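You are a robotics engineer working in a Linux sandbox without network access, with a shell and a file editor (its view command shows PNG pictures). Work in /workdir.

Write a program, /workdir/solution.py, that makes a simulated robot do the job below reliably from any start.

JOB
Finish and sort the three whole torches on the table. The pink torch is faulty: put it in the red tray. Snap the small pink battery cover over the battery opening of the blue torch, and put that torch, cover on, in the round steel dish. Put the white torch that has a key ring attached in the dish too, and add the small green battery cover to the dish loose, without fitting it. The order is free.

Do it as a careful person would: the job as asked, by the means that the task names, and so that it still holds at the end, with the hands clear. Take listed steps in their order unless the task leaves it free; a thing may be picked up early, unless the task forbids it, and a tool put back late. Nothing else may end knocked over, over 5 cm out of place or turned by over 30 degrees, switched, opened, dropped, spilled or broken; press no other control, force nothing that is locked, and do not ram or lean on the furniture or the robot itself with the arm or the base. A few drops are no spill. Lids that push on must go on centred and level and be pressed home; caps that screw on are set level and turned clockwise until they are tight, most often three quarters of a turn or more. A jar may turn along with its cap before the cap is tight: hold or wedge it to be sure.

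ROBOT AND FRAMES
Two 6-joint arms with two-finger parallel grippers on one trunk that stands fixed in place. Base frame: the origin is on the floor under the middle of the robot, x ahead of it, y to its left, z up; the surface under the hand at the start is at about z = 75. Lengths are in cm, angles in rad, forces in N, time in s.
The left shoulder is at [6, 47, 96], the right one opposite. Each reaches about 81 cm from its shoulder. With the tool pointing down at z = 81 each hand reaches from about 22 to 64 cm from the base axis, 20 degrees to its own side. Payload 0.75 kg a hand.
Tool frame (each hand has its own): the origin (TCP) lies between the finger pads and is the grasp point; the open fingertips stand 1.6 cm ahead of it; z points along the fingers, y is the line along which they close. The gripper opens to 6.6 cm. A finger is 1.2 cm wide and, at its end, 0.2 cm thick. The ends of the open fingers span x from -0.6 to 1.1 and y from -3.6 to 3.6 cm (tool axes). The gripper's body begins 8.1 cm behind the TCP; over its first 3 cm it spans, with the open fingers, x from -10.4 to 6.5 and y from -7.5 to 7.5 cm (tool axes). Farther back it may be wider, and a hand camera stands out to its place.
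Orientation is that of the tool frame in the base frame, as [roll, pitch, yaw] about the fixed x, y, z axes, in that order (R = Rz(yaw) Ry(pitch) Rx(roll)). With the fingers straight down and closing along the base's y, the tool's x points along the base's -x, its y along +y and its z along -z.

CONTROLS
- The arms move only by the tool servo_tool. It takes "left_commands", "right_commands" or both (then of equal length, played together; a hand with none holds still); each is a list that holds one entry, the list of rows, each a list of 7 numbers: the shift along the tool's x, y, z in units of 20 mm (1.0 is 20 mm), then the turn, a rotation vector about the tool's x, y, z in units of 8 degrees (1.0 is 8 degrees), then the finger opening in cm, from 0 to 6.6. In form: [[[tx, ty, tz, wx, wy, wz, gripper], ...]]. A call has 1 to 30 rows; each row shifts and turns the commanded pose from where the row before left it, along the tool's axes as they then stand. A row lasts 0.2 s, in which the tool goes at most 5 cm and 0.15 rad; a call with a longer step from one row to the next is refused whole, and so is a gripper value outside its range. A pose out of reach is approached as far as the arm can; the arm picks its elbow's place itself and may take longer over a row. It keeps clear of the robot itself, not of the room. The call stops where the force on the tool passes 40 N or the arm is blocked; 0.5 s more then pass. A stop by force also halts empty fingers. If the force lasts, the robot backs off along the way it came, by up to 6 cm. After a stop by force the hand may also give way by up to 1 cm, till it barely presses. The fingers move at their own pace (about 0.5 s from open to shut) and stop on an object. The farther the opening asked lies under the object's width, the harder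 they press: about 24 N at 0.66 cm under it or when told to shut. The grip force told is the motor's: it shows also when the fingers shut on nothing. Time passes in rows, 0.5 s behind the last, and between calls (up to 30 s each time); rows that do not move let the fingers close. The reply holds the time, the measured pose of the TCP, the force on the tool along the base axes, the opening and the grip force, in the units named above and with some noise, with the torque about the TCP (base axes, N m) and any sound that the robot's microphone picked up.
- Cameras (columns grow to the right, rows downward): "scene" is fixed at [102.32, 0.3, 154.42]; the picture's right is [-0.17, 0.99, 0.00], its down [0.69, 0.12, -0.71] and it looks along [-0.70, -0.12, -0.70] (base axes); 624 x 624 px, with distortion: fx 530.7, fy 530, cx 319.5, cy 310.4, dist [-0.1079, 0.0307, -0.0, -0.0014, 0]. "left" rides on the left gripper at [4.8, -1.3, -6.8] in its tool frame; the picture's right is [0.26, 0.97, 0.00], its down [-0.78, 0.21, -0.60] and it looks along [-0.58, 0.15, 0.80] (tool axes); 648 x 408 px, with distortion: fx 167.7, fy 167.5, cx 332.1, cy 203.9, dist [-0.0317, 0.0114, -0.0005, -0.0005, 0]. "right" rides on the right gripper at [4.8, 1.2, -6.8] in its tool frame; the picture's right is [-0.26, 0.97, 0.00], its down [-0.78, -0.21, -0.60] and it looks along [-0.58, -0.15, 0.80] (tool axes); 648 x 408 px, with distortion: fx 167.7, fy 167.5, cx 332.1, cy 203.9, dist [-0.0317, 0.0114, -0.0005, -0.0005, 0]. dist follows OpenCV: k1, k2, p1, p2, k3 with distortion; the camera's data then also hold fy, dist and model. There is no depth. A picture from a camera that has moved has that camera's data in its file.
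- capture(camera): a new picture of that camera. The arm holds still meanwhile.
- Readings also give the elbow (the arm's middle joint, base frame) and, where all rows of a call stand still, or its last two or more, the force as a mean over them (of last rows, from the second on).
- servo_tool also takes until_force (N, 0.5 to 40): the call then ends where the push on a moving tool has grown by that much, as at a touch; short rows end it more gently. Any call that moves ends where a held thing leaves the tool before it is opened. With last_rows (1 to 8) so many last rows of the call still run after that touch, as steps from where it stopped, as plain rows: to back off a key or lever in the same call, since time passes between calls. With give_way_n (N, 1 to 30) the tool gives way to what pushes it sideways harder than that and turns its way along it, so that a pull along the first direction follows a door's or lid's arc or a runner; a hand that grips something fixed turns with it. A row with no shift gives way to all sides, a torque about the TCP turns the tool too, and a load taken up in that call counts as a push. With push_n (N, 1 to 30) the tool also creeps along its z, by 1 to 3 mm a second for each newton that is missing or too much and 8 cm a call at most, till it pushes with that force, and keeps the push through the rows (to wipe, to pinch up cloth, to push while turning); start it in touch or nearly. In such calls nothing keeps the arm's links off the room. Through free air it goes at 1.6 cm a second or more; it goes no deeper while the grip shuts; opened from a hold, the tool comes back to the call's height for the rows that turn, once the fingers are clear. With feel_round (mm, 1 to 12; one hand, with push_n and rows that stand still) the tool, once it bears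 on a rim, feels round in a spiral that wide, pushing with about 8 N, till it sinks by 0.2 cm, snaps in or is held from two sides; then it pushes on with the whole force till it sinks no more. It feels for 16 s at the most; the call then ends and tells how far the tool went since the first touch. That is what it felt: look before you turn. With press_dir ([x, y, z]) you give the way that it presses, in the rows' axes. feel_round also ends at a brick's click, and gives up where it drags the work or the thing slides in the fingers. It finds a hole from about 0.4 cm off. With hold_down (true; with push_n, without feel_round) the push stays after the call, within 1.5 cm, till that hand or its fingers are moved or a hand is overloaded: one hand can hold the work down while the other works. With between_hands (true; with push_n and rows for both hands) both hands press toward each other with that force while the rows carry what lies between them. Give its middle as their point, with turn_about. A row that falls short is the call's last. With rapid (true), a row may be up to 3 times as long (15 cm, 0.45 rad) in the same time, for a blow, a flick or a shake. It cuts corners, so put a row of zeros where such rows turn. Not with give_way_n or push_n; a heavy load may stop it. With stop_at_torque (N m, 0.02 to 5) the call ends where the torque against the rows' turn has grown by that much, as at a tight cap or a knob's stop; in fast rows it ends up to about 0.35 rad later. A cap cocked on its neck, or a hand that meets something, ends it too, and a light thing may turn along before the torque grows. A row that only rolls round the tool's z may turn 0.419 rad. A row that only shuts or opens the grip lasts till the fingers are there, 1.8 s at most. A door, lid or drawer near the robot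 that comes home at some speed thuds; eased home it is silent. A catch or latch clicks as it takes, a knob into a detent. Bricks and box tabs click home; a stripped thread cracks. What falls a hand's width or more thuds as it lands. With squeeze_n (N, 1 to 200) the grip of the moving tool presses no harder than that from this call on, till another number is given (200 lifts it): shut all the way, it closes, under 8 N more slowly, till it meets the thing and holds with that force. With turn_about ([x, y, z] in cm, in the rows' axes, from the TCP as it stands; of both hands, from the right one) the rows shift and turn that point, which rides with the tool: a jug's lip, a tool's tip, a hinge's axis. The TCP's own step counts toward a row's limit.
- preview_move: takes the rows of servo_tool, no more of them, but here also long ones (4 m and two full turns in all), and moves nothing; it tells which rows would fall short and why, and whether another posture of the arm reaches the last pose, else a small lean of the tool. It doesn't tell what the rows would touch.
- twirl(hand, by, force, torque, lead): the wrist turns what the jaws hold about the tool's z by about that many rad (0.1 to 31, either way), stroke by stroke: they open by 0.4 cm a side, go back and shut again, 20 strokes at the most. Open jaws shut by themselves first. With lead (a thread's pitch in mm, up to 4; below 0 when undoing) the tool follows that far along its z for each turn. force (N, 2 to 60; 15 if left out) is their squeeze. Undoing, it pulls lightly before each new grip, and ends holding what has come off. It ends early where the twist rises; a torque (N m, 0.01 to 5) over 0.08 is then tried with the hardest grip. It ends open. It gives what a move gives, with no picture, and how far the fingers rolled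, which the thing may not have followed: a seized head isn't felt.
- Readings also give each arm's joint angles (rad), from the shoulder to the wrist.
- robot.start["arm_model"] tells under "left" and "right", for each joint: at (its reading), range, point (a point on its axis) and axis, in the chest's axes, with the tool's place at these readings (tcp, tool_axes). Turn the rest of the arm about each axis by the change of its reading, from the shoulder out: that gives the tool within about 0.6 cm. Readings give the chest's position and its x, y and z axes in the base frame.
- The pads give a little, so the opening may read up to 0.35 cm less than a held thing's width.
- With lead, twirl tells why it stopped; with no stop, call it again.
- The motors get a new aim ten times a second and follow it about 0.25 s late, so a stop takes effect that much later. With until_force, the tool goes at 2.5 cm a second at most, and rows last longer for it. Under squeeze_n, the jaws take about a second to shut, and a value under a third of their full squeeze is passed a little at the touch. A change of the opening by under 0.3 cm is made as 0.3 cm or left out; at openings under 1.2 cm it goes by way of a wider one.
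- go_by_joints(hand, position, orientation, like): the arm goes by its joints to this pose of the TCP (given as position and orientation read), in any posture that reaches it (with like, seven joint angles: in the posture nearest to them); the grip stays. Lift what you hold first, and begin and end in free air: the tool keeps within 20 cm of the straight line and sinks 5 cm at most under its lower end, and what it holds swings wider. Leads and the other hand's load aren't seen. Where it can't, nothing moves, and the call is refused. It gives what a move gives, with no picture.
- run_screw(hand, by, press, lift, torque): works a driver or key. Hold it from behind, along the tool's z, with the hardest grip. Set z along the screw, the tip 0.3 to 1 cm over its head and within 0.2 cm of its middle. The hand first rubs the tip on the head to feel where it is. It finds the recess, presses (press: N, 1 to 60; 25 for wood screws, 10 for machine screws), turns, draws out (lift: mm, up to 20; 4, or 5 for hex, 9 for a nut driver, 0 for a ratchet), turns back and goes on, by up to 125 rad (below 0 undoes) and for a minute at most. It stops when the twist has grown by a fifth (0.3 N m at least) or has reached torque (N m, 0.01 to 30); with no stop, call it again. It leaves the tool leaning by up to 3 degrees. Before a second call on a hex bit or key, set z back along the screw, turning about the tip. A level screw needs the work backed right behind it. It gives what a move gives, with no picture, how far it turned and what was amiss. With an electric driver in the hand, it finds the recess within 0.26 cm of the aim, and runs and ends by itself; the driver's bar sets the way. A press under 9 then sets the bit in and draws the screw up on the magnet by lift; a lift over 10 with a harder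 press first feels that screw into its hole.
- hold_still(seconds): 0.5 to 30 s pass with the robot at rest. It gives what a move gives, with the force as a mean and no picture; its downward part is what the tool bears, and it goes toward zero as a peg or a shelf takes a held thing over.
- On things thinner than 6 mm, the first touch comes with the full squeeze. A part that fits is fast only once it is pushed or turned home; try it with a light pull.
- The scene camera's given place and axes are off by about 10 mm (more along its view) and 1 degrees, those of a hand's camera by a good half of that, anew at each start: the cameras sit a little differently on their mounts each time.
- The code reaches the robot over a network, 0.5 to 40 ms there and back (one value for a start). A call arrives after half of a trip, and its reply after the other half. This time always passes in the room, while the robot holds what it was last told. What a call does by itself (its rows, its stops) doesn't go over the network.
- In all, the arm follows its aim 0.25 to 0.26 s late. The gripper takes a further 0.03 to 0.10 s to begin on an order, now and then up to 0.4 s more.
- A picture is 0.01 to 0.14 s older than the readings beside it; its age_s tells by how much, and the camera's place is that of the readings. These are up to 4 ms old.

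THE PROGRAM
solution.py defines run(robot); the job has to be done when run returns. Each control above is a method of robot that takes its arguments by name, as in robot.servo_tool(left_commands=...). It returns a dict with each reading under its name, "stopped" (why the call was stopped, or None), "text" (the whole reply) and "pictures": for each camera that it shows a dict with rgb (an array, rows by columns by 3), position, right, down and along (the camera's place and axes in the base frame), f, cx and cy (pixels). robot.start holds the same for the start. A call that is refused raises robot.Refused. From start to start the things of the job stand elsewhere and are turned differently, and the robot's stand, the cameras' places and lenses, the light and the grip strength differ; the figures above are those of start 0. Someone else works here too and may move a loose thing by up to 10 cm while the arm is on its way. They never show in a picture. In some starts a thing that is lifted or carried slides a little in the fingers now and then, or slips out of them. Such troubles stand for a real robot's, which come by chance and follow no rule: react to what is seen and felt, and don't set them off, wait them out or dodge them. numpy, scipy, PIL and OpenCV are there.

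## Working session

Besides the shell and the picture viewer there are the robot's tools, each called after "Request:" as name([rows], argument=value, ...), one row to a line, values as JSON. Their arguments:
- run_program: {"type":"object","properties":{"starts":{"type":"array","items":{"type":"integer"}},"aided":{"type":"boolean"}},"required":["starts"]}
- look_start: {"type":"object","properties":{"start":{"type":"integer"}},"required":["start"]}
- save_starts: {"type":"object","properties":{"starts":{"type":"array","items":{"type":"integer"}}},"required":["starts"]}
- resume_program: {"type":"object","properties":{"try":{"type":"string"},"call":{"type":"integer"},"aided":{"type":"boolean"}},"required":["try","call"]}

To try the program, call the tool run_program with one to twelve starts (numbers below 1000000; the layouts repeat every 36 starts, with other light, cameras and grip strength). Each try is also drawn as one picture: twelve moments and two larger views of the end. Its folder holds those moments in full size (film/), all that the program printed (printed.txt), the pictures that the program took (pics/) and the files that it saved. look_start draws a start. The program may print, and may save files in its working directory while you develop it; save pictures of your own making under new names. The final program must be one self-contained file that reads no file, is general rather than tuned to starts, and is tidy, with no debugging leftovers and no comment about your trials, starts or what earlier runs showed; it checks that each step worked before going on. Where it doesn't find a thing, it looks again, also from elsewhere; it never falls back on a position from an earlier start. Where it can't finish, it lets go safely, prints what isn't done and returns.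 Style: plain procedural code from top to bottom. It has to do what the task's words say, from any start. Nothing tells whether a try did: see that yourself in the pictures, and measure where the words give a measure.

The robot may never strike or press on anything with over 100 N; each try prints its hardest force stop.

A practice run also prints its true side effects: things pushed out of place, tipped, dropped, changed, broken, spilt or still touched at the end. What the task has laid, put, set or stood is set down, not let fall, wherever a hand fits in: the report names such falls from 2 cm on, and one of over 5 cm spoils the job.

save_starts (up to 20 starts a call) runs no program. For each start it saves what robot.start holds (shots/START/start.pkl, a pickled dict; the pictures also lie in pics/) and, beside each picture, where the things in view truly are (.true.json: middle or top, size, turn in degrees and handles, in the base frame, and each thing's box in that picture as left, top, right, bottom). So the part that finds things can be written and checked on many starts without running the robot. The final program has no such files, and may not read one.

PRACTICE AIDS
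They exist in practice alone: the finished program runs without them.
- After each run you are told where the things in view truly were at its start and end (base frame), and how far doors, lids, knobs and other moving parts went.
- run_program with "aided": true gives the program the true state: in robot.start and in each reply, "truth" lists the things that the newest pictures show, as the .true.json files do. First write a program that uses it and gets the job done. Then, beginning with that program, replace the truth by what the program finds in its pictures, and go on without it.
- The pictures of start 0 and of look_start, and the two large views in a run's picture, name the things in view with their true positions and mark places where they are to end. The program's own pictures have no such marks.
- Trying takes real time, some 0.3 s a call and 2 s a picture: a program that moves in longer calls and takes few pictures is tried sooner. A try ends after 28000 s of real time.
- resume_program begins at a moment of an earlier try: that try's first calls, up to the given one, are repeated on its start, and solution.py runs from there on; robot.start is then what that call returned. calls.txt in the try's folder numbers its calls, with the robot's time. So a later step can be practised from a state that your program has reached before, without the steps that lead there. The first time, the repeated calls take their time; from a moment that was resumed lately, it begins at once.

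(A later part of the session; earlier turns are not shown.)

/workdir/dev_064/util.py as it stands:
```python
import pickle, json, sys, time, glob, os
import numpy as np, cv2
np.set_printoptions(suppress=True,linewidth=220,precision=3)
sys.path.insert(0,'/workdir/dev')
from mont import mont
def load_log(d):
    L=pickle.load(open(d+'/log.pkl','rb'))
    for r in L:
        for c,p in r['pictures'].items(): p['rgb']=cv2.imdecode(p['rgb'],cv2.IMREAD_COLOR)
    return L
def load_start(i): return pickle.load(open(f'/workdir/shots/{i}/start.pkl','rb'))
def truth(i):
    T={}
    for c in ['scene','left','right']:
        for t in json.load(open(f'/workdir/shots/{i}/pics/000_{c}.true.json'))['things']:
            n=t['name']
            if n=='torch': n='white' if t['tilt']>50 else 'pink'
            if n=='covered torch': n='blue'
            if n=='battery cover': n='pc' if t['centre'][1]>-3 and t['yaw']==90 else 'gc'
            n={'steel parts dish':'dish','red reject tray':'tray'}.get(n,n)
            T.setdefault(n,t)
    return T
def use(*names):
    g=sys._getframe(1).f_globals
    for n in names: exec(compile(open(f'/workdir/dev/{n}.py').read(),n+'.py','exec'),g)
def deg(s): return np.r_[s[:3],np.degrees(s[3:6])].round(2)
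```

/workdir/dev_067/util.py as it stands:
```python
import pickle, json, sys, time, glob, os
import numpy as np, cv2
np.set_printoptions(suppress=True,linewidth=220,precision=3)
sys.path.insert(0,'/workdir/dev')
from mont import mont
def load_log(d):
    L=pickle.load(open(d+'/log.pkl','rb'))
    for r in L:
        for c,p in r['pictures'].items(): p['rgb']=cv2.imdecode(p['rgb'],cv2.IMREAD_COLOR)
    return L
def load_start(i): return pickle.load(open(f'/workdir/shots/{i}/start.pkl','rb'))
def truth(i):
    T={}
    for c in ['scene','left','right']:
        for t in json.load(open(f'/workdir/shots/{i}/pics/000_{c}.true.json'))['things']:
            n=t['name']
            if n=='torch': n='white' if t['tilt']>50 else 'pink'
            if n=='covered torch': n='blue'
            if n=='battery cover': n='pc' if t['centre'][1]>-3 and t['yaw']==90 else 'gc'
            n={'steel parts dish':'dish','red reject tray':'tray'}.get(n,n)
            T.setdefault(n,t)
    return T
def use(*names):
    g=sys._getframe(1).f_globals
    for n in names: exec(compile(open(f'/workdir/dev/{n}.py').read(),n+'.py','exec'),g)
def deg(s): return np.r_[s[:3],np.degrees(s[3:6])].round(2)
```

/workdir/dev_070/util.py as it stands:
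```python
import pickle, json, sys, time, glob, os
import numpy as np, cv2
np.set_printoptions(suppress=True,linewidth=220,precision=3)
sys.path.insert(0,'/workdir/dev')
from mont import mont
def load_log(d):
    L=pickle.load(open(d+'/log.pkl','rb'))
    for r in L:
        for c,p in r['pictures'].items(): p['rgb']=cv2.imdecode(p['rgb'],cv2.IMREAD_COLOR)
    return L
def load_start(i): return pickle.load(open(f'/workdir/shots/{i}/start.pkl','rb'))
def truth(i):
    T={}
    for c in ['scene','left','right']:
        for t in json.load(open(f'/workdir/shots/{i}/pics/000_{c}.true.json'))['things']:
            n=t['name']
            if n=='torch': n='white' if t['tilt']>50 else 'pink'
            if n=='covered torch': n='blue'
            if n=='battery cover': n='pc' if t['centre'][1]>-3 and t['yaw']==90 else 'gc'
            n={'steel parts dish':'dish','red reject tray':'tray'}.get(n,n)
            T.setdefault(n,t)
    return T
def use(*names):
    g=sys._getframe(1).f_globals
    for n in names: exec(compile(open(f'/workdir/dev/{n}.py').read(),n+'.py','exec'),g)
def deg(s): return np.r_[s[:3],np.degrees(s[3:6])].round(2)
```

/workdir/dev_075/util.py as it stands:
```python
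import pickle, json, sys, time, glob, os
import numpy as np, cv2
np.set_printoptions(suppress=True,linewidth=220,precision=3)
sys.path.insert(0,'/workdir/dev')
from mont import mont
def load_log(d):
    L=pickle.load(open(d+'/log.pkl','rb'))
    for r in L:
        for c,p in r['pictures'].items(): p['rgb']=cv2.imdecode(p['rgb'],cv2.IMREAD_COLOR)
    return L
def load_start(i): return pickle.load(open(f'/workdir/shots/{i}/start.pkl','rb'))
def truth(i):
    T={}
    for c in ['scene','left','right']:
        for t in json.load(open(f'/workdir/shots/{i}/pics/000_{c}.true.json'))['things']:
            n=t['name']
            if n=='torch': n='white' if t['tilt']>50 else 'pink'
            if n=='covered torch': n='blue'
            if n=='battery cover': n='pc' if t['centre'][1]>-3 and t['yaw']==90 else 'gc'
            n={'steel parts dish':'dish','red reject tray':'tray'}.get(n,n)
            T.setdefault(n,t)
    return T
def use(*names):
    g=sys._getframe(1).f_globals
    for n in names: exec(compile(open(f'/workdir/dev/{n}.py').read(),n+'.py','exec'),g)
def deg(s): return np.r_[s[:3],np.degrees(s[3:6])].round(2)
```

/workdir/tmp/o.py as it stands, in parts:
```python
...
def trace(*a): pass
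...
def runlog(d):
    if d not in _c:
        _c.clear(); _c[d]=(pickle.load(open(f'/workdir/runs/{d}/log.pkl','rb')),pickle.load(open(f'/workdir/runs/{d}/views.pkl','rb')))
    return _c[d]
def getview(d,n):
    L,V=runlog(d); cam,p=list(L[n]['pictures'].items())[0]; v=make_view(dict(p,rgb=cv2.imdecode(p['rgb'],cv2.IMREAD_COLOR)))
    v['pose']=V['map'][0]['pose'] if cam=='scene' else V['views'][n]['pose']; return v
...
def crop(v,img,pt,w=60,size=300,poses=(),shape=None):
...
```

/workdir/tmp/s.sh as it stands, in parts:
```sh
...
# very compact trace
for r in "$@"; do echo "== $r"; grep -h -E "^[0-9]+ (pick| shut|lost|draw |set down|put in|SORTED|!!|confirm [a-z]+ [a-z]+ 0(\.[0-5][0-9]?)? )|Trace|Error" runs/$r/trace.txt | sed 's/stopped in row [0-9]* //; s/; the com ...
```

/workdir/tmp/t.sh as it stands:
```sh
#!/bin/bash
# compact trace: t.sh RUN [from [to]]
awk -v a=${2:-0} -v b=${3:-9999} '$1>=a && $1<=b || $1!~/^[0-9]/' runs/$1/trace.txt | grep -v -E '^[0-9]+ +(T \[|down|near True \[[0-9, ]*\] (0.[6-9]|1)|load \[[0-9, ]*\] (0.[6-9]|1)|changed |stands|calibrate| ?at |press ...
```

Request:
run_program(starts=[72,73,74,75,76,77,78,79,80,81,82,83])

```text
start 72: the program ran to its end; ended at 543 s after 280 calls; force stops 0; side effects: none; picture: runs/075_start72/film.png
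truly, at the start (base frame, cm): torch middle [47.0, 13.6, 76.5], turned 27.0 degrees; red reject tray middle [25.6, 23.2, 76.7], turned 152.0 degrees; covered torch middle [24.8, 6.5, 76.5], turned -31.0 degrees; steel parts dish middle [41.7, -13.1, 76.7], turned -73.0 degrees; battery cover middle [21.7, -24.2, 75.2], turned 134.0 degrees; torch middle [64.9, -22.9, 76.2], turned -69.0 degrees; index card middle [51.0, -57.0, 75.1], turned 90.0 degrees; battery cover middle [35.0, 10.0, 75.2], turned 90.0 degrees; microfibre cloth middle [29.8, -66.3, 75.3], its own corners [[40.6, -76.5, 75.3], [40.1, -56.1, 75.3], [19.5, -56.5, 75.3], [20.0, -76.9, 75.4]], 100% lying open; hair tie middle [66.7, -36.2, 81.1], turned 90.0 degrees; tuck box lid middle [67.0, -37.0, 80.4], turned to -0.0 degrees (shut 0.0, open 150.0); sponge middle [64.5, -56.0, 76.6]; tuck box middle [66.7, -37.0, 77.7], turned 90.0 degrees; ink pad middle [54.0, -72.0, 75.8], turned 90.0 degrees; tumbler lid middle [78.7, -31.6, 92.5], turned 90.0 degrees; rubber stamp middle [65.0, -73.0, 78.9], turned 90.0 degrees
truly, at the end (base frame, cm): torch middle [24.0, 22.4, 76.6], turned 125.0 degrees; red reject tray middle [25.6, 23.2, 76.7], turned 152.0 degrees; covered torch middle [42.0, -14.1, 76.6], turned 47.0 degrees; steel parts dish middle [41.7, -13.1, 76.7], turned -74.0 degrees; battery cover middle [40.4, -12.5, 75.6], turned 52.0 degrees; torch middle [40.2, -11.0, 76.9], turned 27.0 degrees; battery cover middle [40.0, -13.6, 76.7], turned 47.0 degrees; microfibre cloth middle [29.8, -66.3, 75.3], its own corners [[40.6, -76.5, 75.3], [40.1, -56.1, 75.3], [19.5, -56.5, 75.3], [20.0, -76.9, 75.4]], 100% lying open; torch button middle [41.2, -11.5, 77.5], slid to -0.0 (shut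 0.0, open 0.1); index card middle [51.0, -57.0, 75.1], turned 90.0 degrees; hair tie middle [66.7, -36.2, 81.1], turned 90.0 degrees; tuck box lid middle [67.0, -37.0, 80.4], turned to -0.0 degrees (shut 0.0, open 150.0); mating upper half middle [57.0, 13.8, 75.7], turned 41.0 degrees
truly, parts that move: tuck box lid turns from 0 (shut) to 150 (open) degrees: -0 at the start, -0 to -0 on the way, -0 at the end; press lever turns from 0 (shut) to 100 (open) degrees: -0 at the start, -0 to -0 on the way, -0 at the end; press ram slides from 0 (shut) to 52 (open) mm: -0 at the start, -0 to -0 on the way, -0 at the end; screwdriver direction slider slides from 0 (shut) to 7 (open) mm: 0 at the start, 0 to 0 on the way, 0 at the end; torch button slides from 0 (shut) to 1 (open) mm: -0 at the start, -0 to -0 on the way, -0 at the end

start 73: the program ran to its end; ended at 471 s after 247 calls; force stops 0; side effects: none; picture: runs/075_start73/film.png
truly, at the start (base frame, cm): torch middle [44.3, -4.1, 76.5], turned 104.0 degrees; red reject tray middle [36.6, 19.6, 76.7], turned -25.0 degrees; covered torch middle [26.1, -21.1, 76.5], turned 177.0 degrees; steel parts dish middle [44.5, -27.9, 76.7], turned 110.0 degrees; battery cover middle [33.1, -21.7, 75.2], turned 172.0 degrees; torch middle [64.9, -32.9, 76.2], turned -69.0 degrees; battery cover middle [35.0, 0.0, 75.2], turned 90.0 degrees; mating upper half middle [57.0, 3.8, 75.7], turned 41.0 degrees; lower shell middle [58.5, -0.1, 75.7], turned 71.0 degrees; light module middle [58.4, -6.1, 75.7], turned -131.0 degrees; light module middle [58.1, -12.0, 75.5], turned -96.0 degrees; mating upper half middle [63.0, -0.7, 75.7], turned -166.0 degrees; light module middle [61.6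, -7.7, 75.7], turned -106.0 degrees; mating upper half middle [64.9, 3.5, 75.5], turned 161.0 degrees; mating upper half middle [64.1, -3.7, 75.9], turned 112.0 degrees; light module middle [62.3, -10.5, 75.7], turned 59.0 degrees
truly, at the end (base frame, cm): torch middle [34.5, 18.8, 76.6], turned 120.0 degrees; red reject tray middle [36.6, 19.6, 76.7], turned -25.0 degrees; covered torch middle [45.7, -30.2, 76.9], turned 52.0 degrees; steel parts dish middle [44.5, -27.9, 76.7], turned 110.0 degrees; battery cover middle [44.5, -27.7, 75.6], turned -162.0 degrees; torch middle [45.0, -25.5, 76.6], turned 180.0 degrees; press lever middle [53.9, 41.2, 100.2], turned to -0.0 degrees (shut 0.0, open 100.0); battery cover middle [45.1, -30.7, 78.8], turned 50.0 degrees; press ram middle [59.0, 37.0, 91.0], slid to -0.0 (shut 0.0, open 5.2); hair tie middle [66.7, -46.2, 81.1], turned 90.0 degrees; index card middle [51.0, -67.0, 75.1], turned 90.0 degrees
truly, parts that move: press lever turns from 0 (shut) to 100 (open) degrees: -0 at the start, -0 to -0 on the way, -0 at the end; press ram slides from 0 (shut) to 52 (open) mm: -0 at the start, -0 to -0 on the way, -0 at the end; tuck box lid turns from 0 (shut) to 150 (open) degrees: -0 at the start, -0 to -0 on the way, -0 at the end; screwdriver direction slider slides from 0 (shut) to 7 (open) mm: 0 at the start, 0 to 0 on the way, 0 at the end; screwdriver run key slides from 0 (shut) to 2 (open) mm: -0 at the start, -0 to -0 on the way, -0 at the end; torch button slides from 0 (shut) to 1 (open) mm: -0 at the start, -0 to -0 on the way, -0 at the end

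start 74: the program ran to its end; ended at 520 s after 270 calls; force stops 0; side effects: none; picture: runs/075_start74/film.png
truly, at the start (base frame, cm): torch middle [41.8, 1.5, 76.5], turned -125.0 degrees; red reject tray middle [33.0, 27.9, 76.7], turned 164.0 degrees; covered torch middle [32.5, 1.1, 76.5], turned 34.0 degrees; steel parts dish middle [49.8, -17.5, 76.7], turned 13.0 degrees; battery cover middle [37.1, -26.3, 75.2], turned -37.0 degrees; torch middle [64.9, -22.9, 76.2], turned -69.0 degrees; battery cover middle [35.0, 10.0, 75.2], turned 90.0 degrees; hair tie middle [66.7, -36.2, 81.1], turned 90.0 degrees; mating upper half middle [57.0, 13.8, 75.7], turned 41.0 degrees; lower shell middle [58.5, 9.9, 75.7], turned 71.0 degrees; tuck box lid middle [67.0, -37.0, 80.4], turned to -0.0 degrees (shut 0.0, open 150.0)
truly, at the end (base frame, cm): torch middle [33.2, 27.9, 76.9], turned -44.0 degrees; red reject tray middle [33.0, 27.9, 76.7], turned 164.0 degrees; covered torch middle [50.8, -19.1, 76.9], turned 39.0 degrees; steel parts dish middle [49.8, -17.5, 76.7], turned 13.0 degrees; battery cover middle [46.9, -15.3, 75.6], turned 49.0 degrees; torch middle [49.7, -16.2, 76.6], turned 26.0 degrees; press lever middle [53.9, 51.2, 100.2], turned to -0.0 degrees (shut 0.0, open 100.0); press ram middle [59.0, 47.0, 91.0], slid to -0.0 (shut 0.0, open 5.2); battery cover middle [49.9, -19.1, 78.7], turned 38.0 degrees; microfibre cloth middle [29.8, -66.3, 75.3], its own corners [[40.6, -76.5, 75.3], [40.1, -56.1, 75.3], [19.5, -56.5, 75.3], [20.0, -76.9, 75.4]], 100% lying open; index card middle [51.0, -57.0, 75.1], turned 90.0 degrees; screw jar middle [46.0, 66.0, 78.0], turned 90.0 degrees; hair tie middle [66.7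, -36.2, 81.1], turned 90.0 degrees; tuck box lid middle [67.0, -37.0, 80.4], turned to -0.0 degrees (shut 0.0, open 150.0); mating upper half middle [57.0, 13.8, 75.7], turned 41.0 degrees
truly, parts that move: tuck box lid turns from 0 (shut) to 150 (open) degrees: -0 at the start, -0 to -0 on the way, -0 at the end; press lever turns from 0 (shut) to 100 (open) degrees: -0 at the start, -0 to -0 on the way, -0 at the end; press ram slides from 0 (shut) to 52 (open) mm: -0 at the start, -0 to -0 on the way, -0 at the end; screwdriver direction slider slides from 0 (shut) to 7 (open) mm: 0 at the start, 0 to 0 on the way, 0 at the end; module switch slides from 0 (shut) to 0 (open) mm: -0 at the start, -0 to -0 on the way, -0 at the end; torch button slides from 0 (shut) to 1 (open) mm: -0 at the start, -0 to -0 on the way, -0 at the end

start 75: the program ran to its end; ended at 477 s after 253 calls; force stops 0; side effects: none; picture: runs/075_start75/film.png
truly, at the start (base frame, cm): torch middle [53.2, 15.4, 76.5], turned -9.0 degrees; red reject tray middle [38.5, 29.1, 76.7], turned 147.0 degrees; covered torch middle [27.9, 3.1, 76.5], turned 164.0 degrees; steel parts dish middle [50.3, -14.0, 76.7], turned -81.0 degrees; battery cover middle [43.9, -30.7, 75.2], turned 20.0 degrees; torch middle [69.9, -27.9, 76.2], turned -69.0 degrees; battery cover middle [40.0, 5.0, 75.2], turned 90.0 degrees; light module middle [63.1, -7.0, 75.5], turned -96.0 degrees; light module middle [67.0, -10.9, 75.5], turned -80.0 degrees; light module middle [63.4, -1.1, 75.7], turned -131.0 degrees; light module middle [67.3, -5.5, 75.7], turned 59.0 degrees; light module middle [66.6, -2.7, 75.7], turned -106.0 degrees; mating upper half middle [62.0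, 8.8, 75.7], turned 41.0 degrees; light module middle [72.7, -15.7, 75.7], turned -17.0 degrees; lower shell middle [63.5, 4.9, 75.7], turned 71.0 degrees; light module middle [71.5, -7.5, 75.7], turned -95.0 degrees
truly, at the end (base frame, cm): torch middle [38.1, 26.9, 76.6], turned -5.0 degrees; red reject tray middle [38.5, 29.1, 76.7], turned 147.0 degrees; covered torch middle [51.7, -14.9, 76.9], turned 39.0 degrees; steel parts dish middle [50.3, -14.0, 76.7], turned -81.0 degrees; battery cover middle [50.2, -13.7, 75.6], turned 30.0 degrees; torch middle [50.1, -12.5, 76.7], turned 29.0 degrees; press ram middle [64.0, 42.0, 91.0], slid to -0.0 (shut 0.0, open 5.2); battery cover middle [50.9, -15.0, 78.7], turned 39.0 degrees; microfibre cloth middle [34.8, -71.3, 75.3], its own corners [[45.6, -81.5, 75.3], [45.1, -61.1, 75.3], [24.5, -61.5, 75.3], [25.0, -81.9, 75.4]], 100% lying open; index card middle [56.0, -62.0, 75.1], turned 90.0 degrees
truly, parts that move: press ram slides from 0 (shut) to 52 (open) mm: -0 at the start, -0 to -0 on the way, -0 at the end; screwdriver direction slider slides from 0 (shut) to 7 (open) mm: 0 at the start, 0 to 0 on the way, 0 at the end; press lever turns from 0 (shut) to 100 (open) degrees: -0 at the start, -0 to -0 on the way, -0 at the end; tuck box lid turns from 0 (shut) to 150 (open) degrees: -0 at the start, -0 to -0 on the way, -0 at the end; torch button slides from 0 (shut) to 1 (open) mm: -0 at the start, -0 to -0 on the way, -0 at the end

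start 76: the program ran to its end; ended at 509 s after 268 calls; force stops 0; side effects: none; picture: runs/075_start76/film.png
truly, at the start (base frame, cm): torch middle [47.4, 20.1, 76.5], turned -119.0 degrees; red reject tray middle [31.9, 35.6, 76.7], turned -26.0 degrees; covered torch middle [28.8, -13.3, 76.5], turned -148.0 degrees; steel parts dish middle [49.4, -12.9, 76.7], turned -7.0 degrees; battery cover middle [25.3, -21.4, 75.2], turned 85.0 degrees; torch middle [64.9, -22.9, 76.2], turned -69.0 degrees; battery cover middle [35.0, 10.0, 75.2], turned 90.0 degrees; light module middle [58.1, -2.0, 75.5], turned -96.0 degrees; light module middle [62.0, -5.9, 75.5], turned -80.0 degrees; light module middle [58.4, 3.9, 75.7], turned -131.0 degrees; light module middle [62.3, -0.5, 75.7], turned 59.0 degrees; light module middle [61.6, 2.3, 75.7], turned -106.0 degrees; lower shell middle [58.5, 9.9, 75.7], turned 71.0 degrees; light module middle [67.7, -10.7, 75.7], turned -17.0 degrees; light module middle [66.5, -2.5, 75.7], turned -95.0 degrees; mating upper half middle [57.0, 13.8, 75.7], turned 41.0 degrees
truly, at the end (base frame, cm): torch middle [31.5, 33.3, 76.6], turned -25.0 degrees; red reject tray middle [31.9, 35.6, 76.7], turned -26.0 degrees; covered torch middle [50.5, -14.0, 76.6], turned 54.0 degrees; steel parts dish middle [49.4, -12.9, 76.7], turned -7.0 degrees; battery cover middle [49.5, -12.9, 75.6], turned 47.0 degrees; torch middle [48.1, -11.6, 76.6], turned 49.0 degrees; press lever middle [53.9, 51.2, 100.2], turned to -0.0 degrees (shut 0.0, open 100.0); press ram middle [59.0, 47.0, 91.0], slid to -0.0 (shut 0.0, open 5.2); microfibre cloth middle [29.8, -66.3, 75.3], its own corners [[40.6, -76.5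, 75.3], [40.1, -56.1, 75.3], [19.5, -56.5, 75.3], [20.0, -76.9, 75.4]], 100% lying open; index card middle [51.0, -57.0, 75.1], turned 90.0 degrees; battery cover middle [48.6, -13.8, 77.4], turned 55.0 degrees; screw jar middle [46.0, 66.0, 78.0], turned 90.0 degrees; hair tie middle [66.7, -36.2, 81.1], turned 90.0 degrees; mating upper half middle [57.0, 13.8, 75.7], turned 41.0 degrees; tuck box lid middle [67.0, -37.0, 80.4], turned to -0.0 degrees (shut 0.0, open 150.0)
truly, parts that move: press lever turns from 0 (shut) to 100 (open) degrees: -0 at the start, -0 to -0 on the way, -0 at the end; press ram slides from 0 (shut) to 52 (open) mm: -0 at the start, -0 to -0 on the way, -0 at the end; screwdriver direction slider slides from 0 (shut) to 7 (open) mm: 0 at the start, 0 to 0 on the way, 0 at the end; tuck box lid turns from 0 (shut) to 150 (open) degrees: -0 at the start, -0 to -0 on the way, -0 at the end; torch button slides from 0 (shut) to 1 (open) mm: -0 at the start, -0 to -0 on the way, -0 at the end

start 77: the program ran to its end; ended at 550 s after 283 calls; force stops 0; side effects: none; picture: runs/075_start77/film.png
truly, at the start (base frame, cm): torch middle [45.6, -5.5, 76.5], turned -179.0 degrees; red reject tray middle [31.3, 23.2, 76.7], turned 168.0 degrees; covered torch middle [25.7, -4.7, 76.5], turned -99.0 degrees; steel parts dish middle [39.9, -19.5, 76.7], turned 26.0 degrees; battery cover middle [25.2, -20.5, 75.2], turned 40.0 degrees; torch middle [60.0, -32.9, 76.2], turned -69.0 degrees; battery cover middle [30.0, 0.0, 75.2], turned 90.0 degrees; mating upper half middle [52.0, 3.8, 75.7], turned 41.0 degrees; lower shell middle [53.5, -0.1, 75.7], turned 71.0 degrees; light module middle [53.4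, -6.1, 75.7], turned -131.0 degrees; mating upper half middle [58.0, -0.6, 75.7], turned -166.0 degrees; hair tie middle [61.7, -46.2, 81.1], turned 90.0 degrees; mating upper half middle [59.9, 3.5, 75.5], turned 161.0 degrees; light module middle [57.0, -15.9, 75.5], turned -80.0 degrees; light module middle [53.1, -12.0, 75.5], turned -96.0 degrees; light module middle [56.6, -7.7, 75.7], turned -106.0 degrees
truly, at the end (base frame, cm): torch middle [30.0, 27.6, 76.6], turned -56.0 degrees; red reject tray middle [27.9, 26.4, 76.7], turned 158.0 degrees; covered torch middle [41.7, -20.4, 76.9], turned 56.0 degrees; steel parts dish middle [39.9, -19.5, 76.7], turned 26.0 degrees; battery cover middle [39.8, -19.5, 75.6], turned 46.0 degrees; torch middle [39.0, -18.3, 76.7], turned 35.0 degrees; press lever middle [48.9, 41.2, 100.2], turned to -0.0 degrees (shut 0.0, open 100.0); press ram middle [54.0, 37.0, 91.0], slid to -0.0 (shut 0.0, open 5.2); battery cover middle [41.3, -20.9, 78.8], turned 60.0 degrees; screw jar middle [41.0, 56.0, 78.0], turned 90.0 degrees; hair tie middle [61.7, -46.2, 81.1], turned 90.0 degrees; tuck box lid middle [62.0, -47.0, 80.4], turned to -0.0 degrees (shut 0.0, open 150.0); tuck box middle [61.7, -47.0, 77.7], turned 90.0 degrees; index card middle [46.0, -67.0, 75.1], turned 90.0 degrees; light module middle [53.1, -12.0, 75.5], turned -96.0 degrees; light module middle [57.0, -15.9, 75.5], turned -80.0 degrees
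truly, parts that move: press lever turns from 0 (shut) to 100 (open) degrees: -0 at the start, -0 to -0 on the way, -0 at the end; press ram slides from 0 (shut) to 52 (open) mm: -0 at the start, -0 to -0 on the way, -0 at the end; tuck box lid turns from 0 (shut) to 150 (open) degrees: -0 at the start, -0 to -0 on the way, -0 at the end; screwdriver direction slider slides from 0 (shut) to 7 (open) mm: 0 at the start, 0 to 0 on the way, 0 at the end; screwdriver run key slides from 0 (shut) to 2 (open) mm: -0 at the start, -0 to -0 on the way, -0 at the end; module switch slides from 0 (shut) to 0 (open) mm: -0 at the start, -0 to -0 on the way, -0 at the end; torch button slides from 0 (shut) to 1 (open) mm: -0 at the start, -0 to -0 on the way, -0 at the end

start 78: the program ran to its end; ended at 583 s after 295 calls; force stops 0; side effects: none; picture: runs/075_start78/film.png
truly, at the start (base frame, cm): torch middle [42.4, -2.0, 76.5], turned -31.0 degrees; red reject tray middle [39.8, 24.6, 76.7], turned -28.0 degrees; covered torch middle [26.7, 1.2, 76.5], turned -16.0 degrees; steel parts dish middle [50.5, -24.6, 76.7], turned 79.0 degrees; battery cover middle [38.0, -17.8, 75.2], turned -100.0 degrees; torch middle [64.9, -32.9, 76.2], turned -69.0 degrees; battery cover middle [35.0, 0.0, 75.2], turned 90.0 degrees; mating upper half middle [57.0, 3.8, 75.7], turned 41.0 degrees; lower shell middle [58.5, -0.1, 75.7], turned 71.0 degrees; light module middle [58.4, -6.1, 75.7], turned -131.0 degrees; mating upper half middle [63.0, -0.7, 75.7], turned -166.0 degrees; light module middle [58.1, -12.0, 75.5], turned -96.0 degrees; mating upper half middle [64.9, 3.5, 75.5], turned 161.0 degrees; light module middle [61.6, -7.7, 75.7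], turned -106.0 degrees; mating upper half middle [64.1, -3.7, 75.9], turned 112.0 degrees; press lever middle [53.9, 41.2, 100.2], turned to -0.0 degrees (shut 0.0, open 100.0)
truly, at the end (base frame, cm): torch middle [40.0, 22.3, 76.6], turned -6.0 degrees; red reject tray middle [39.8, 24.6, 76.7], turned -28.0 degrees; covered torch middle [51.7, -26.4, 76.9], turned 30.0 degrees; steel parts dish middle [50.5, -24.6, 76.7], turned 79.0 degrees; battery cover middle [50.4, -24.1, 75.6], turned 15.0 degrees; torch middle [49.7, -23.2, 76.7], turned 16.0 degrees; press lever middle [53.9, 41.2, 100.2], turned to -0.0 degrees (shut 0.0, open 100.0); press ram middle [59.0, 37.0, 91.0], slid to -0.0 (shut 0.0, open 5.2); battery cover middle [51.2, -26.9, 78.8], turned 31.0 degrees; hair tie middle [66.7, -46.2, 81.1], turned 90.0 degrees; index card middle [51.0, -67.0, 75.1], turned 90.0 degrees; tuck box lid middle [67.0, -47.0, 80.4], turned to -0.0 degrees (shut 0.0, open 150.0)
truly, parts that move: press lever turns from 0 (shut) to 100 (open) degrees: -0 at the start, -0 to -0 on the way, -0 at the end; press ram slides from 0 (shut) to 52 (open) mm: -0 at the start, -0 to -0 on the way, -0 at the end; screwdriver direction slider slides from 0 (shut) to 7 (open) mm: 0 at the start, 0 to 0 on the way, 0 at the end; screwdriver run key slides from 0 (shut) to 2 (open) mm: -0 at the start, -0 to -0 on the way, -0 at the end; tuck box lid turns from 0 (shut) to 150 (open) degrees: -0 at the start, -0 to -0 on the way, -0 at the end; module switch slides from 0 (shut) to 0 (open) mm: -0 at the start, -0 to -0 on the way, -0 at the end; torch button slides from 0 (shut) to 1 (open) mm: -0 at the start, -0 to -0 on the way, -0 at the end

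start 79: the program ran to its end; ended at 552 s after 273 calls; force stops 0; side effects: none; picture: runs/075_start79/film.png
truly, at the start (base frame, cm): torch middle [40.0, -0.7, 76.5], turned -109.0 degrees; red reject tray middle [26.3, 26.4, 76.7], turned -47.0 degrees; covered torch middle [25.8, -19.2, 76.5], turned 4.0 degrees; steel parts dish middle [37.9, -17.0, 76.7], turned -161.0 degrees; battery cover middle [33.2, -27.7, 75.2], turned -134.0 degrees; torch middle [59.9, -27.9, 76.2], turned -69.0 degrees; hair tie middle [61.7, -41.2, 81.1], turned 90.0 degrees; tuck box lid middle [62.0, -42.0, 80.4], turned to -0.0 degrees (shut 0.0, open 150.0); battery cover middle [30.0, 5.0, 75.2], turned 90.0 degrees; tuck box middle [61.7, -42.0, 77.7], turned 90.0 degrees; sponge middle [59.5, -61.0, 76.6]; index card middle [46.0, -62.0, 75.1], turned 90.0 degrees; tumbler lid middle [73.7, -36.6, 92.5], turned 90.0 degrees; mating upper half middle [52.0, 8.8, 75.7], turned 41.0 degrees; lower shell middle [53.5, 4.9, 75.7], turned 71.0 degrees; light module middle [53.4, -1.1, 75.7], turned -131.0 degrees
truly, at the end (base frame, cm): torch middle [27.8, 27.8, 76.6], turned -54.0 degrees; red reject tray middle [26.3, 26.4, 76.7], turned -48.0 degrees; covered torch middle [39.8, -18.4, 76.9], turned 52.0 degrees; steel parts dish middle [37.9, -17.0, 76.7], turned -161.0 degrees; battery cover middle [36.4, -15.3, 75.6], turned -180.0 degrees; torch middle [37.8, -16.3, 76.7], turned 43.0 degrees; press lever middle [48.9, 46.2, 100.2], turned to -0.0 degrees (shut 0.0, open 100.0); press ram middle [54.0, 42.0, 91.0], slid to -0.0 (shut 0.0, open 5.2); battery cover middle [39.0, -18.7, 78.7], turned 50.0 degrees; hair tie middle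 [61.7, -41.2, 81.1], turned 90.0 degrees; index card middle [46.0, -62.0, 75.1], turned 90.0 degrees; tuck box lid middle [62.0, -42.0, 80.4], turned to -0.0 degrees (shut 0.0, open 150.0); microfibre cloth middle [24.8, -71.3, 75.3], its own corners [[35.6, -81.5, 75.3], [35.1, -61.1, 75.3], [14.5, -61.5, 75.3], [15.0, -81.9, 75.4]], 100% lying open; tuck box middle [61.7, -42.0, 77.7], turned 90.0 degrees; mating upper half middle [52.0, 8.8, 75.7], turned 41.0 degrees
truly, parts that move: tuck box lid turns from 0 (shut) to 150 (open) degrees: -0 at the start, -0 to -0 on the way, -0 at the end; press lever turns from 0 (shut) to 100 (open) degrees: -0 at the start, -0 to -0 on the way, -0 at the end; press ram slides from 0 (shut) to 52 (open) mm: -0 at the start, -0 to -0 on the way, -0 at the end; screwdriver direction slider slides from 0 (shut) to 7 (open) mm: 0 at the start, 0 to 0 on the way, 0 at the end; screwdriver run key slides from 0 (shut) to 2 (open) mm: -0 at the start, -0 to -0 on the way, -0 at the end; module switch slides from 0 (shut) to 0 (open) mm: -0 at the start, -0 to -0 on the way, -0 at the end; torch button slides from 0 (shut) to 1 (open) mm: -0 at the start, -0 to -0 on the way, -0 at the end

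start 80: the program ran to its end; ended at 586 s after 295 calls; force stops 0; side effects: none; picture: runs/075_start80/film.png
truly, at the start (base frame, cm): torch middle [42.1, 8.3, 76.5], turned 111.0 degrees; red reject tray middle [35.3, 32.2, 76.7], turned 95.0 degrees; covered torch middle [22.9, -1.1, 76.5], turned 20.0 degrees; steel parts dish middle [40.3, -9.6, 76.7], turned 71.0 degrees; battery cover middle [30.0, -37.7, 75.2], turned 2.0 degrees; torch middle [59.9, -27.9, 76.2], turned -69.0 degrees; battery cover middle [30.0, 5.0, 75.2], turned 90.0 degrees; mating upper half middle [52.0, 8.8, 75.7], turned 41.0 degrees; lower shell middle [53.5, 4.9, 75.7], turned 71.0 degrees; light module middle [53.4, -1.1, 75.7], turned -131.0 degrees; light module middle [53.1, -7.0, 75.5], turned -96.0 degrees; mating upper half middle [58.0, 4.3, 75.7], turned -166.0 degrees; light module middle [56.6, -2.7, 75.7], turned -106.0 degrees; mating upper half middle [59.1, 1.3, 75.9], turned 112.0 degrees; light module middle [57.0, -10.9, 75.5], turned -80.0 degrees; mating upper half middle [59.9, 8.5, 75.5], turned 161.0 degrees
truly, at the end (base frame, cm): torch middle [33.8, 30.3, 76.6], turned 141.0 degrees; red reject tray middle [35.3, 32.2, 76.7], turned 94.0 degrees; covered torch middle [41.9, -10.9, 76.9], turned 56.0 degrees; steel parts dish middle [40.3, -9.6, 76.7], turned 71.0 degrees; battery cover middle [40.4, -9.6, 75.6], turned 30.0 degrees; torch middle [39.3, -8.3, 76.7], turned 31.0 degrees; press lever middle [48.9, 46.2, 100.2], turned to -0.0 degrees (shut 0.0, open 100.0); press ram middle [54.0, 42.0, 91.0], slid to -0.0 (shut 0.0, open 5.2); battery cover middle [41.5, -11.4, 78.8], turned 57.0 degrees; hair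 tie middle [61.7, -41.2, 81.1], turned 90.0 degrees; index card middle [46.0, -62.0, 75.1], turned 90.0 degrees; tuck box lid middle [62.0, -42.0, 80.4], turned to -0.0 degrees (shut 0.0, open 150.0); microfibre cloth middle [24.8, -71.3, 75.3], its own corners [[35.6, -81.5, 75.3], [35.1, -61.1, 75.3], [14.5, -61.5, 75.3], [15.0, -81.9, 75.4]], 100% lying open; tuck box middle [61.7, -42.0, 77.7], turned 90.0 degrees; mating upper half middle [52.0, 8.8, 75.7], turned 41.0 degrees
truly, parts that move: press lever turns from 0 (shut) to 100 (open) degrees: -0 at the start, -0 to -0 on the way, -0 at the end; press ram slides from 0 (shut) to 52 (open) mm: -0 at the start, -0 to -0 on the way, -0 at the end; screwdriver direction slider slides from 0 (shut) to 7 (open) mm: 0 at the start, 0 to 0 on the way, 0 at the end; screwdriver run key slides from 0 (shut) to 2 (open) mm: -0 at the start, -0 to -0 on the way, -0 at the end; tuck box lid turns from 0 (shut) to 150 (open) degrees: -0 at the start, -0 to -0 on the way, -0 at the end; torch button slides from 0 (shut) to 1 (open) mm: -0 at the start, -0 to -0 on the way, -0 at the end; module switch slides from 0 (shut) to 0 (open) mm: -0 at the start, -0 to -0 on the way, -0 at the end

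start 81: the program ran to its end; ended at 488 s after 254 calls; force stops 0; side effects: none; picture: runs/075_start81/film.png
truly, at the start (base frame, cm): torch middle [43.5, 10.0, 76.5], turned 60.0 degrees; red reject tray middle [38.0, 25.3, 76.7], turned 36.0 degrees; covered torch middle [36.8, -17.0, 76.5], turned 109.0 degrees; steel parts dish middle [50.3, -19.1, 76.7], turned -76.0 degrees; battery cover middle [26.9, -25.1, 75.2], turned -110.0 degrees; torch middle [64.9, -27.9, 76.2], turned -69.0 degrees; battery cover middle [35.0, 5.0, 75.2], turned 90.0 degrees; mating upper half middle [57.0, 8.8, 75.7], turned 41.0 degrees; lower shell middle [58.5, 4.9, 75.7], turned 71.0 degrees; light module middle [58.4, -1.1, 75.7], turned -131.0 degrees; light module middle [58.1, -7.0, 75.5], turned -96.0 degrees
truly, at the end (base frame, cm): torch middle [38.4, 27.3, 76.6], turned 160.0 degrees; red reject tray middle [38.0, 25.3, 76.7], turned 36.0 degrees; covered torch middle [51.3, -20.9, 76.6], turned 16.0 degrees; steel parts dish middle [50.3, -19.1, 76.7], turned -76.0 degrees; torch middle [50.1, -17.5, 76.6], turned -166.0 degrees; press lever middle [53.9, 46.2, 100.2], turned to -0.0 degrees (shut 0.0, open 100.0); press ram middle [59.0, 42.0, 91.0], slid to -0.0 (shut 0.0, open 5.2); battery cover middle [49.9, -19.5, 77.2], turned 16.0 degrees; screw jar middle [46.0, 61.0, 78.0], turned 90.0 degrees; microfibre cloth middle [29.8, -71.3, 75.3], its own corners [[40.6, -81.5, 75.3], [40.1, -61.1, 75.3], [19.5, -61.5, 75.3], [20.0, -81.9, 75.4]], 100% lying open; index card middle [51.0, -62.0, 75.1], turned 90.0 degrees; hair tie middle [66.7, -41.2, 81.1], turned 90.0 degrees; tuck box lid middle [67.0, -42.0, 80.4],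 turned to -0.0 degrees (shut 0.0, open 150.0)
truly, parts that move: press lever turns from 0 (shut) to 100 (open) degrees: -0 at the start, -0 to -0 on the way, -0 at the end; press ram slides from 0 (shut) to 52 (open) mm: -0 at the start, -0 to -0 on the way, -0 at the end; screwdriver direction slider slides from 0 (shut) to 7 (open) mm: 0 at the start, 0 to 0 on the way, 0 at the end; screwdriver run key slides from 0 (shut) to 2 (open) mm: -0 at the start, -0 to -0 on the way, -0 at the end; tuck box lid turns from 0 (shut) to 150 (open) degrees: -0 at the start, -0 to -0 on the way, -0 at the end; torch button slides from 0 (shut) to 1 (open) mm: -0 at the start, -0 to -0 on the way, -0 at the end; module switch slides from 0 (shut) to 0 (open) mm: -0 at the start, -0 to -0 on the way, -0 at the end

start 82: the program ran to its end; ended at 589 s after 318 calls; force stops 0; side effects: none; picture: runs/075_start82/film.png
truly, at the start (base frame, cm): torch middle [48.9, 16.7, 76.5], turned -113.0 degrees; red reject tray middle [28.2, 13.0, 76.7], turned -1.0 degrees; covered torch middle [40.4, 4.0, 76.5], turned -76.0 degrees; steel parts dish middle [44.2, -8.5, 76.7], turned -82.0 degrees; battery cover middle [26.5, -7.7, 75.2], turned -135.0 degrees; torch middle [64.9, -22.9, 76.2], turned -69.0 degrees; battery cover middle [35.0, 10.0, 75.2], turned 90.0 degrees; mating upper half middle [57.0, 13.8, 75.7], turned 41.0 degrees; lower shell middle [58.5, 9.9, 75.7], turned 71.0 degrees; light module middle [58.4, 3.9, 75.7], turned -131.0 degrees; light module middle [58.1, -2.0, 75.5], turned -96.0 degrees; mating upper half middle [63.0, 9.3, 75.7], turned -166.0 degrees; light module middle [61.6, 2.3, 75.7], turned -106.0 degrees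; mating upper half middle [64.9, 13.5, 75.5], turned 161.0 degrees; mating upper half middle [64.1, 6.3, 75.9], turned 112.0 degrees; light module middle [62.3, -0.5, 75.7], turned 59.0 degrees
truly, at the end (base frame, cm): torch middle [30.4, 13.8, 76.6], turned -82.0 degrees; red reject tray middle [28.2, 13.0, 76.7], turned -1.0 degrees; covered torch middle [46.1, -9.6, 76.9], turned 58.0 degrees; steel parts dish middle [44.2, -8.5, 76.7], turned -82.0 degrees; battery cover middle [44.0, -8.2, 75.6], turned -148.0 degrees; torch middle [43.2, -7.0, 76.7], turned 29.0 degrees; microfibre cloth middle [29.8, -66.3, 75.3], its own corners [[40.6, -76.5, 75.3], [40.1, -56.1, 75.3], [19.5, -56.5, 75.3], [20.0, -76.9, 75.4]], 100% lying open; index card middle [51.0, -57.0, 75.1], turned 90.0 degrees; battery cover middle [45.9, -10.2, 78.8], turned 64.0 degrees; hair tie middle [66.7, -36.2, 81.1], turned 90.0 degrees; tuck box lid middle [67.0, -37.0, 80.4], turned to -0.0 degrees (shut 0.0, open 150.0); mating upper half middle [57.0, 13.8, 75.7], turned 41.0 degrees
truly, parts that move: press lever turns from 0 (shut) to 100 (open) degrees: -0 at the start, -0 to -0 on the way, -0 at the end; press ram slides from 0 (shut) to 52 (open) mm: -0 at the start, -0 to -0 on the way, -0 at the end; tuck box lid turns from 0 (shut) to 150 (open) degrees: -0 at the start, -0 to -0 on the way, -0 at the end; screwdriver direction slider slides from 0 (shut) to 7 (open) mm: 0 at the start, 0 to 0 on the way, 0 at the end; torch button slides from 0 (shut) to 1 (open) mm: -0 at the start, -0 to -0 on the way, -0 at the end

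start 83: the program ran to its end; ended at 487 s after 249 calls; force stops 0; side effects: none; picture: runs/075_start83/film.png
truly, at the start (base frame, cm): torch middle [46.8, 2.9, 76.5], turned -101.0 degrees; red reject tray middle [42.3, 31.0, 76.7], turned 85.0 degrees; covered torch middle [26.0, -10.5, 76.5], turned -133.0 degrees; steel parts dish middle [49.1, -26.0, 76.7], turned 170.0 degrees; battery cover middle [32.1, -13.7, 75.2], turned -76.0 degrees; torch middle [69.9, -27.8, 76.2], turned -69.0 degrees; battery cover middle [40.0, 5.0, 75.2], turned 90.0 degrees; mating upper half middle [62.0, 8.8, 75.7], turned 41.0 degrees; lower shell middle [63.5, 4.9, 75.7], turned 71.0 degrees; light module middle [63.4, -1.1, 75.7], turned -131.0 degrees; press lever middle [58.9, 46.2, 100.2], turned to -0.0 degrees (shut 0.0, open 100.0); press ram middle [64.0, 42.0, 91.0], slid to -0.0 (shut 0.0, open 5.2); light module middle [63.1, -6.9, 75.5], turned -96.0 degrees; mating upper half middle [68.0, 4.4, 75.7], turned -166.0 degrees
truly, at the end (base frame, cm): torch middle [42.7, 30.9, 76.9], turned -15.0 degrees; red reject tray middle [42.3, 31.0, 76.7], turned 85.0 degrees; covered torch middle [50.2, -27.9, 76.8], turned 25.0 degrees; steel parts dish middle [49.1, -26.0, 76.7], turned 170.0 degrees; battery cover middle [49.0, -25.8, 75.6], turned -149.0 degrees; torch middle [49.1, -24.2, 76.7], turned 10.0 degrees; press lever middle [58.9, 46.2, 100.2], turned to -0.0 degrees (shut 0.0, open 100.0); battery cover middle [49.8, -28.8, 78.6], turned 28.0 degrees; press ram middle [64.0, 42.0, 91.0], slid to -0.0 (shut 0.0, open 5.2); screw jar middle [51.0, 61.0, 78.0], turned 90.0 degrees; microfibre cloth middle [34.8, -71.3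, 75.3], its own corners [[45.7, -81.5, 75.3], [45.2, -61.0, 75.3], [24.6, -61.5, 75.3], [25.1, -81.9, 75.4]], 100% lying open; index card middle [56.0, -62.0, 75.1], turned 90.0 degrees
truly, parts that move: press lever turns from 0 (shut) to 100 (open) degrees: -0 at the start, -0 to -0 on the way, -0 at the end; press ram slides from 0 (shut) to 52 (open) mm: -0 at the start, -0 to -0 on the way, -0 at the end; tuck box lid turns from 0 (shut) to 150 (open) degrees: -0 at the start, -0 to -0 on the way, -0 at the end; screwdriver run key slides from 0 (shut) to 2 (open) mm: -0 at the start, -0 to -0 on the way, -0 at the end; torch button slides from 0 (shut) to 1 (open) mm: -0 at the start, -0 to -0 on the way, -0 at the end
```

```bash
cd /workdir; for r in runs/075_*; do echo -n "${r#runs/} "; grep -c "snap" $r/trace.txt | tr '\n' ' '; cat $r/printed.txt | tr '\n' ' '; grep -h -E "!!|lost|draw |SORTED.*False|Error|real time" $r/trace.txt | grep -v snap | sed 's/stopped in row [0-9]* //; s/; the commanded.*//' | cut -c1-70 | tr '\n' '|'; echo; done; ls runs/075_start81/film | tail -4
```

```text
075_start72 1 55 draw right 1.5 6.2 <[ 22.02 -24.38  76.98] [180.   0. 180.]> [1. 0.|280 real time 577|
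075_start73 1 247 real time 489|
075_start74 1 270 real time 575|
075_start75 1 253 real time 497|
075_start76 1 268 real time 538|
075_start77 1 57 SORTED pink torch False False|283 real time 579|
075_start78 1 65 SORTED green cover False False|295 real time 610|
075_start79 1 230 !! (left hand): the held thing left the tool|230 lost pink cover 0.04|273 real time 586|
075_start80 1 71 SORTED green cover False False|295 real time 615|
075_start81 1 254 real time 537|
075_start82 1 111 draw left 3.2 3.8 <[35.63  9.75 76.85] [-180.  -23. -174.]> [0.99 |126 draw left 2.0 3.5 <[35.63  9.62 76.95] [-180.  -11. -178.]> [1.   |150 draw left 0.6 2.2 <[36.76  9.68 76.98] [180.   0.   4.]> [1.   0.0|318 real time 587|
075_start83 1 249 real time 536|
08_279s.png
09_360s.png
10_426s.png
11_488s.png
```

View /workdir/runs/075_start81/film.png

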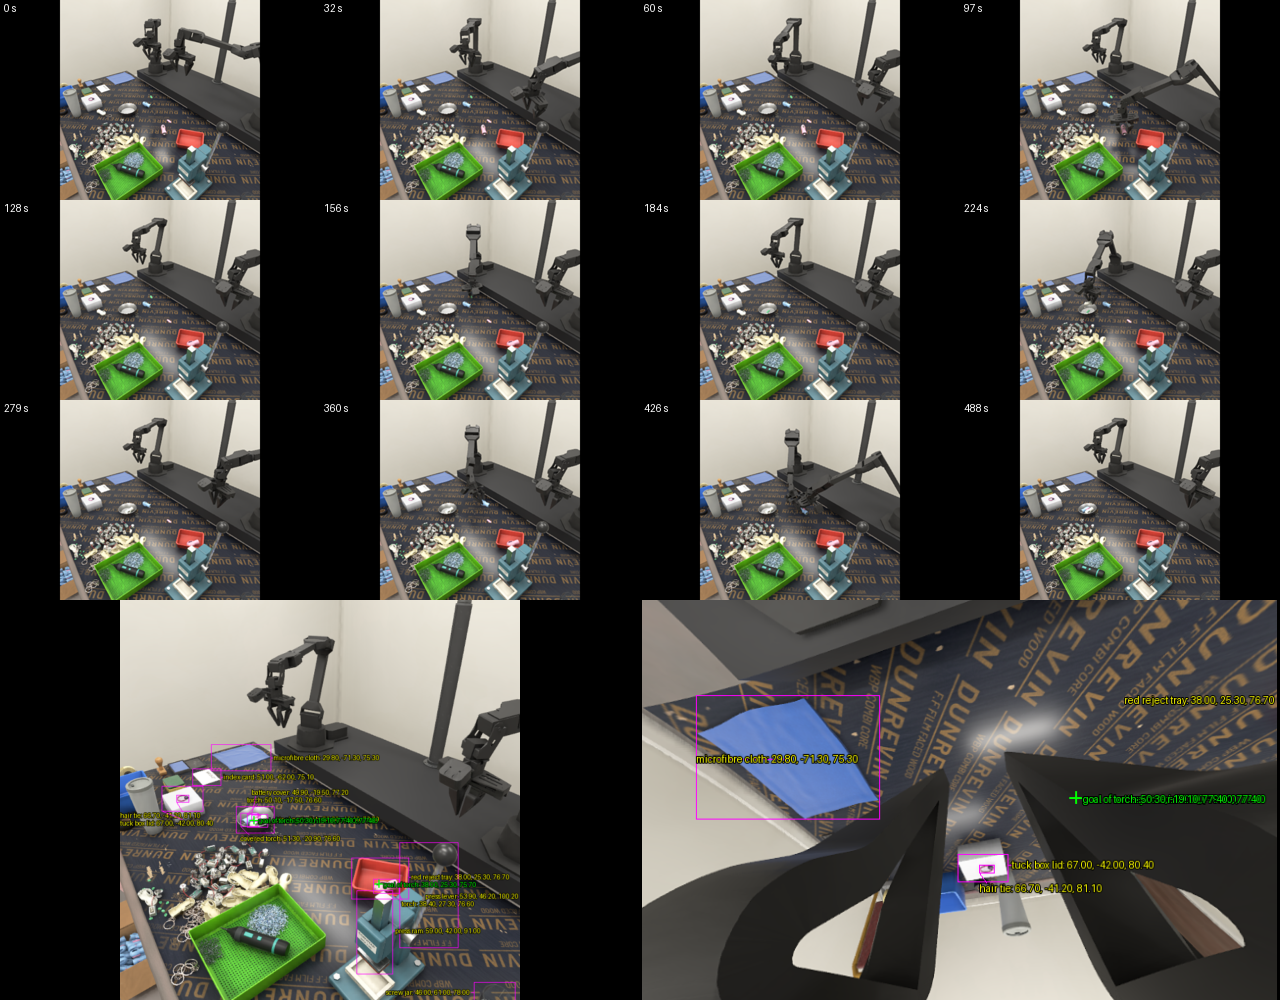

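```bash
cd /workdir; grep -E "SORTED|put in|draw|pick" runs/075_start81/trace.txt | cut -c1-90; W=140 tmp/t.sh 075_start82 108 175 | grep -v "^[0-9]* *sight"; cd tmp; cat > c1.py <<'E'
from o import *
d='075_start81'; L,V=runlog(d); ims=[]
ns=[int(l.split()[0]) for l in open(f'/workdir/runs/{d}/trace.txt') if 'SORTED' in l]
pp=[int(l.split()[0]) for l in open(f'/workdir/runs/{d}/trace.txt') if ' down 2.7' in l]
for n in ns[1:]: v=getview(d,n); ims.append(crop(v,v['rgb'],[50.3,-19.1,76.5],70,260))
for n in pp[2:]: v=getview(d,n-1); ims.append(crop(v,v['rgb'],[50.3,-19.1,76],260,260))
cv2.imwrite('m.png',np.hstack(ims))
E
python c1.py
```

```text
30 pick left pink torch (0, 0, 0, 2.4) 2.6
38 put in pink torch <[36.04 26.43 77.73] [180.   0. 150.]>
52 SORTED pink torch True True
54 pick right green cover (0, 12, 0, -0.2) 1.27
63 put in green cover <[ 50.76 -18.54  77.65] [-180.    0. -150.]>
78 SORTED green cover True True
83 pick right white torch (0, 15, 15, 2.475) 2.78
93 put in white torch <[ 47.52 -18.35  78.12] [-178.    4. -167.]>
108 SORTED white torch True True
111 pick left pink cover (0, 0, 0, -0.2) 1.27
123 pick right blue torch (0, 24, 0, -1.1) 2.36
147 pick right blue torch (0, 40, 0, -1.1) 2.36
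172 pick left pink cover (180, -24, 0, -0.2) 1.27
240 put in blue torch <[ 50.89 -21.77  79.31] [178. -20.  45.]>
254 SORTED blue torch True True
111 SORTED white torch True True
111 reach pink cover 21.8 21.8
111 draw left 3.2 3.8 <[35.63  9.75 76.85] [-180.  -23. -174.]> [0.99 0.11 0.  ]
122  drawn [ 3.22 -0.12 -0.26 -0.4   0.5  -0.6 ] [ 3.5 -6.   4.5]
126 reach pink cover 20.8 20.8
126 draw left 2.0 3.5 <[35.63  9.62 76.95] [-180.  -11. -178.]> [1.   0.04 0.  ]
136  drawn [ 3.43  0.18 -0.35 -0.1   0.2  -0.3 ] [-2.3  1.2  0.6]
140 reach pink cover 9.7 9.7
143 confirm pink cover 0.92 [135] <[36.57  9.65 75.  ] [ 0. -0. 89.]>
143 pick left pink cover (0, 0, 0, -0.2) 1.27
149  hollow 0.019
150 reach pink cover 15.2 8.8
150 draw left 0.6 2.2 <[36.76  9.68 76.98] [180.   0.   4.]> [1.   0.07 0.  ]
159  drawn [ 2.37 -0.3  -0.01 -0.6  -0.3   0.1 ] [ 5.7 -7.8  2.2]
163 reach pink cover 0.8 0.2
163 reach blue torch 0.8 0.5
166 confirm blue torch 0.9 [177] <[40.2   3.67 76.49] [  0.   7. -76.]>
166 pick left blue torch (0, 24, 0, -1.1) 2.36
175  shut 2.18 2.36 [ 0.07 -0.   -0.01 -0.    0.1   0.  ]
175 set down blue torch <[40.    2.   78.15] [165.  90.   0.]>
```

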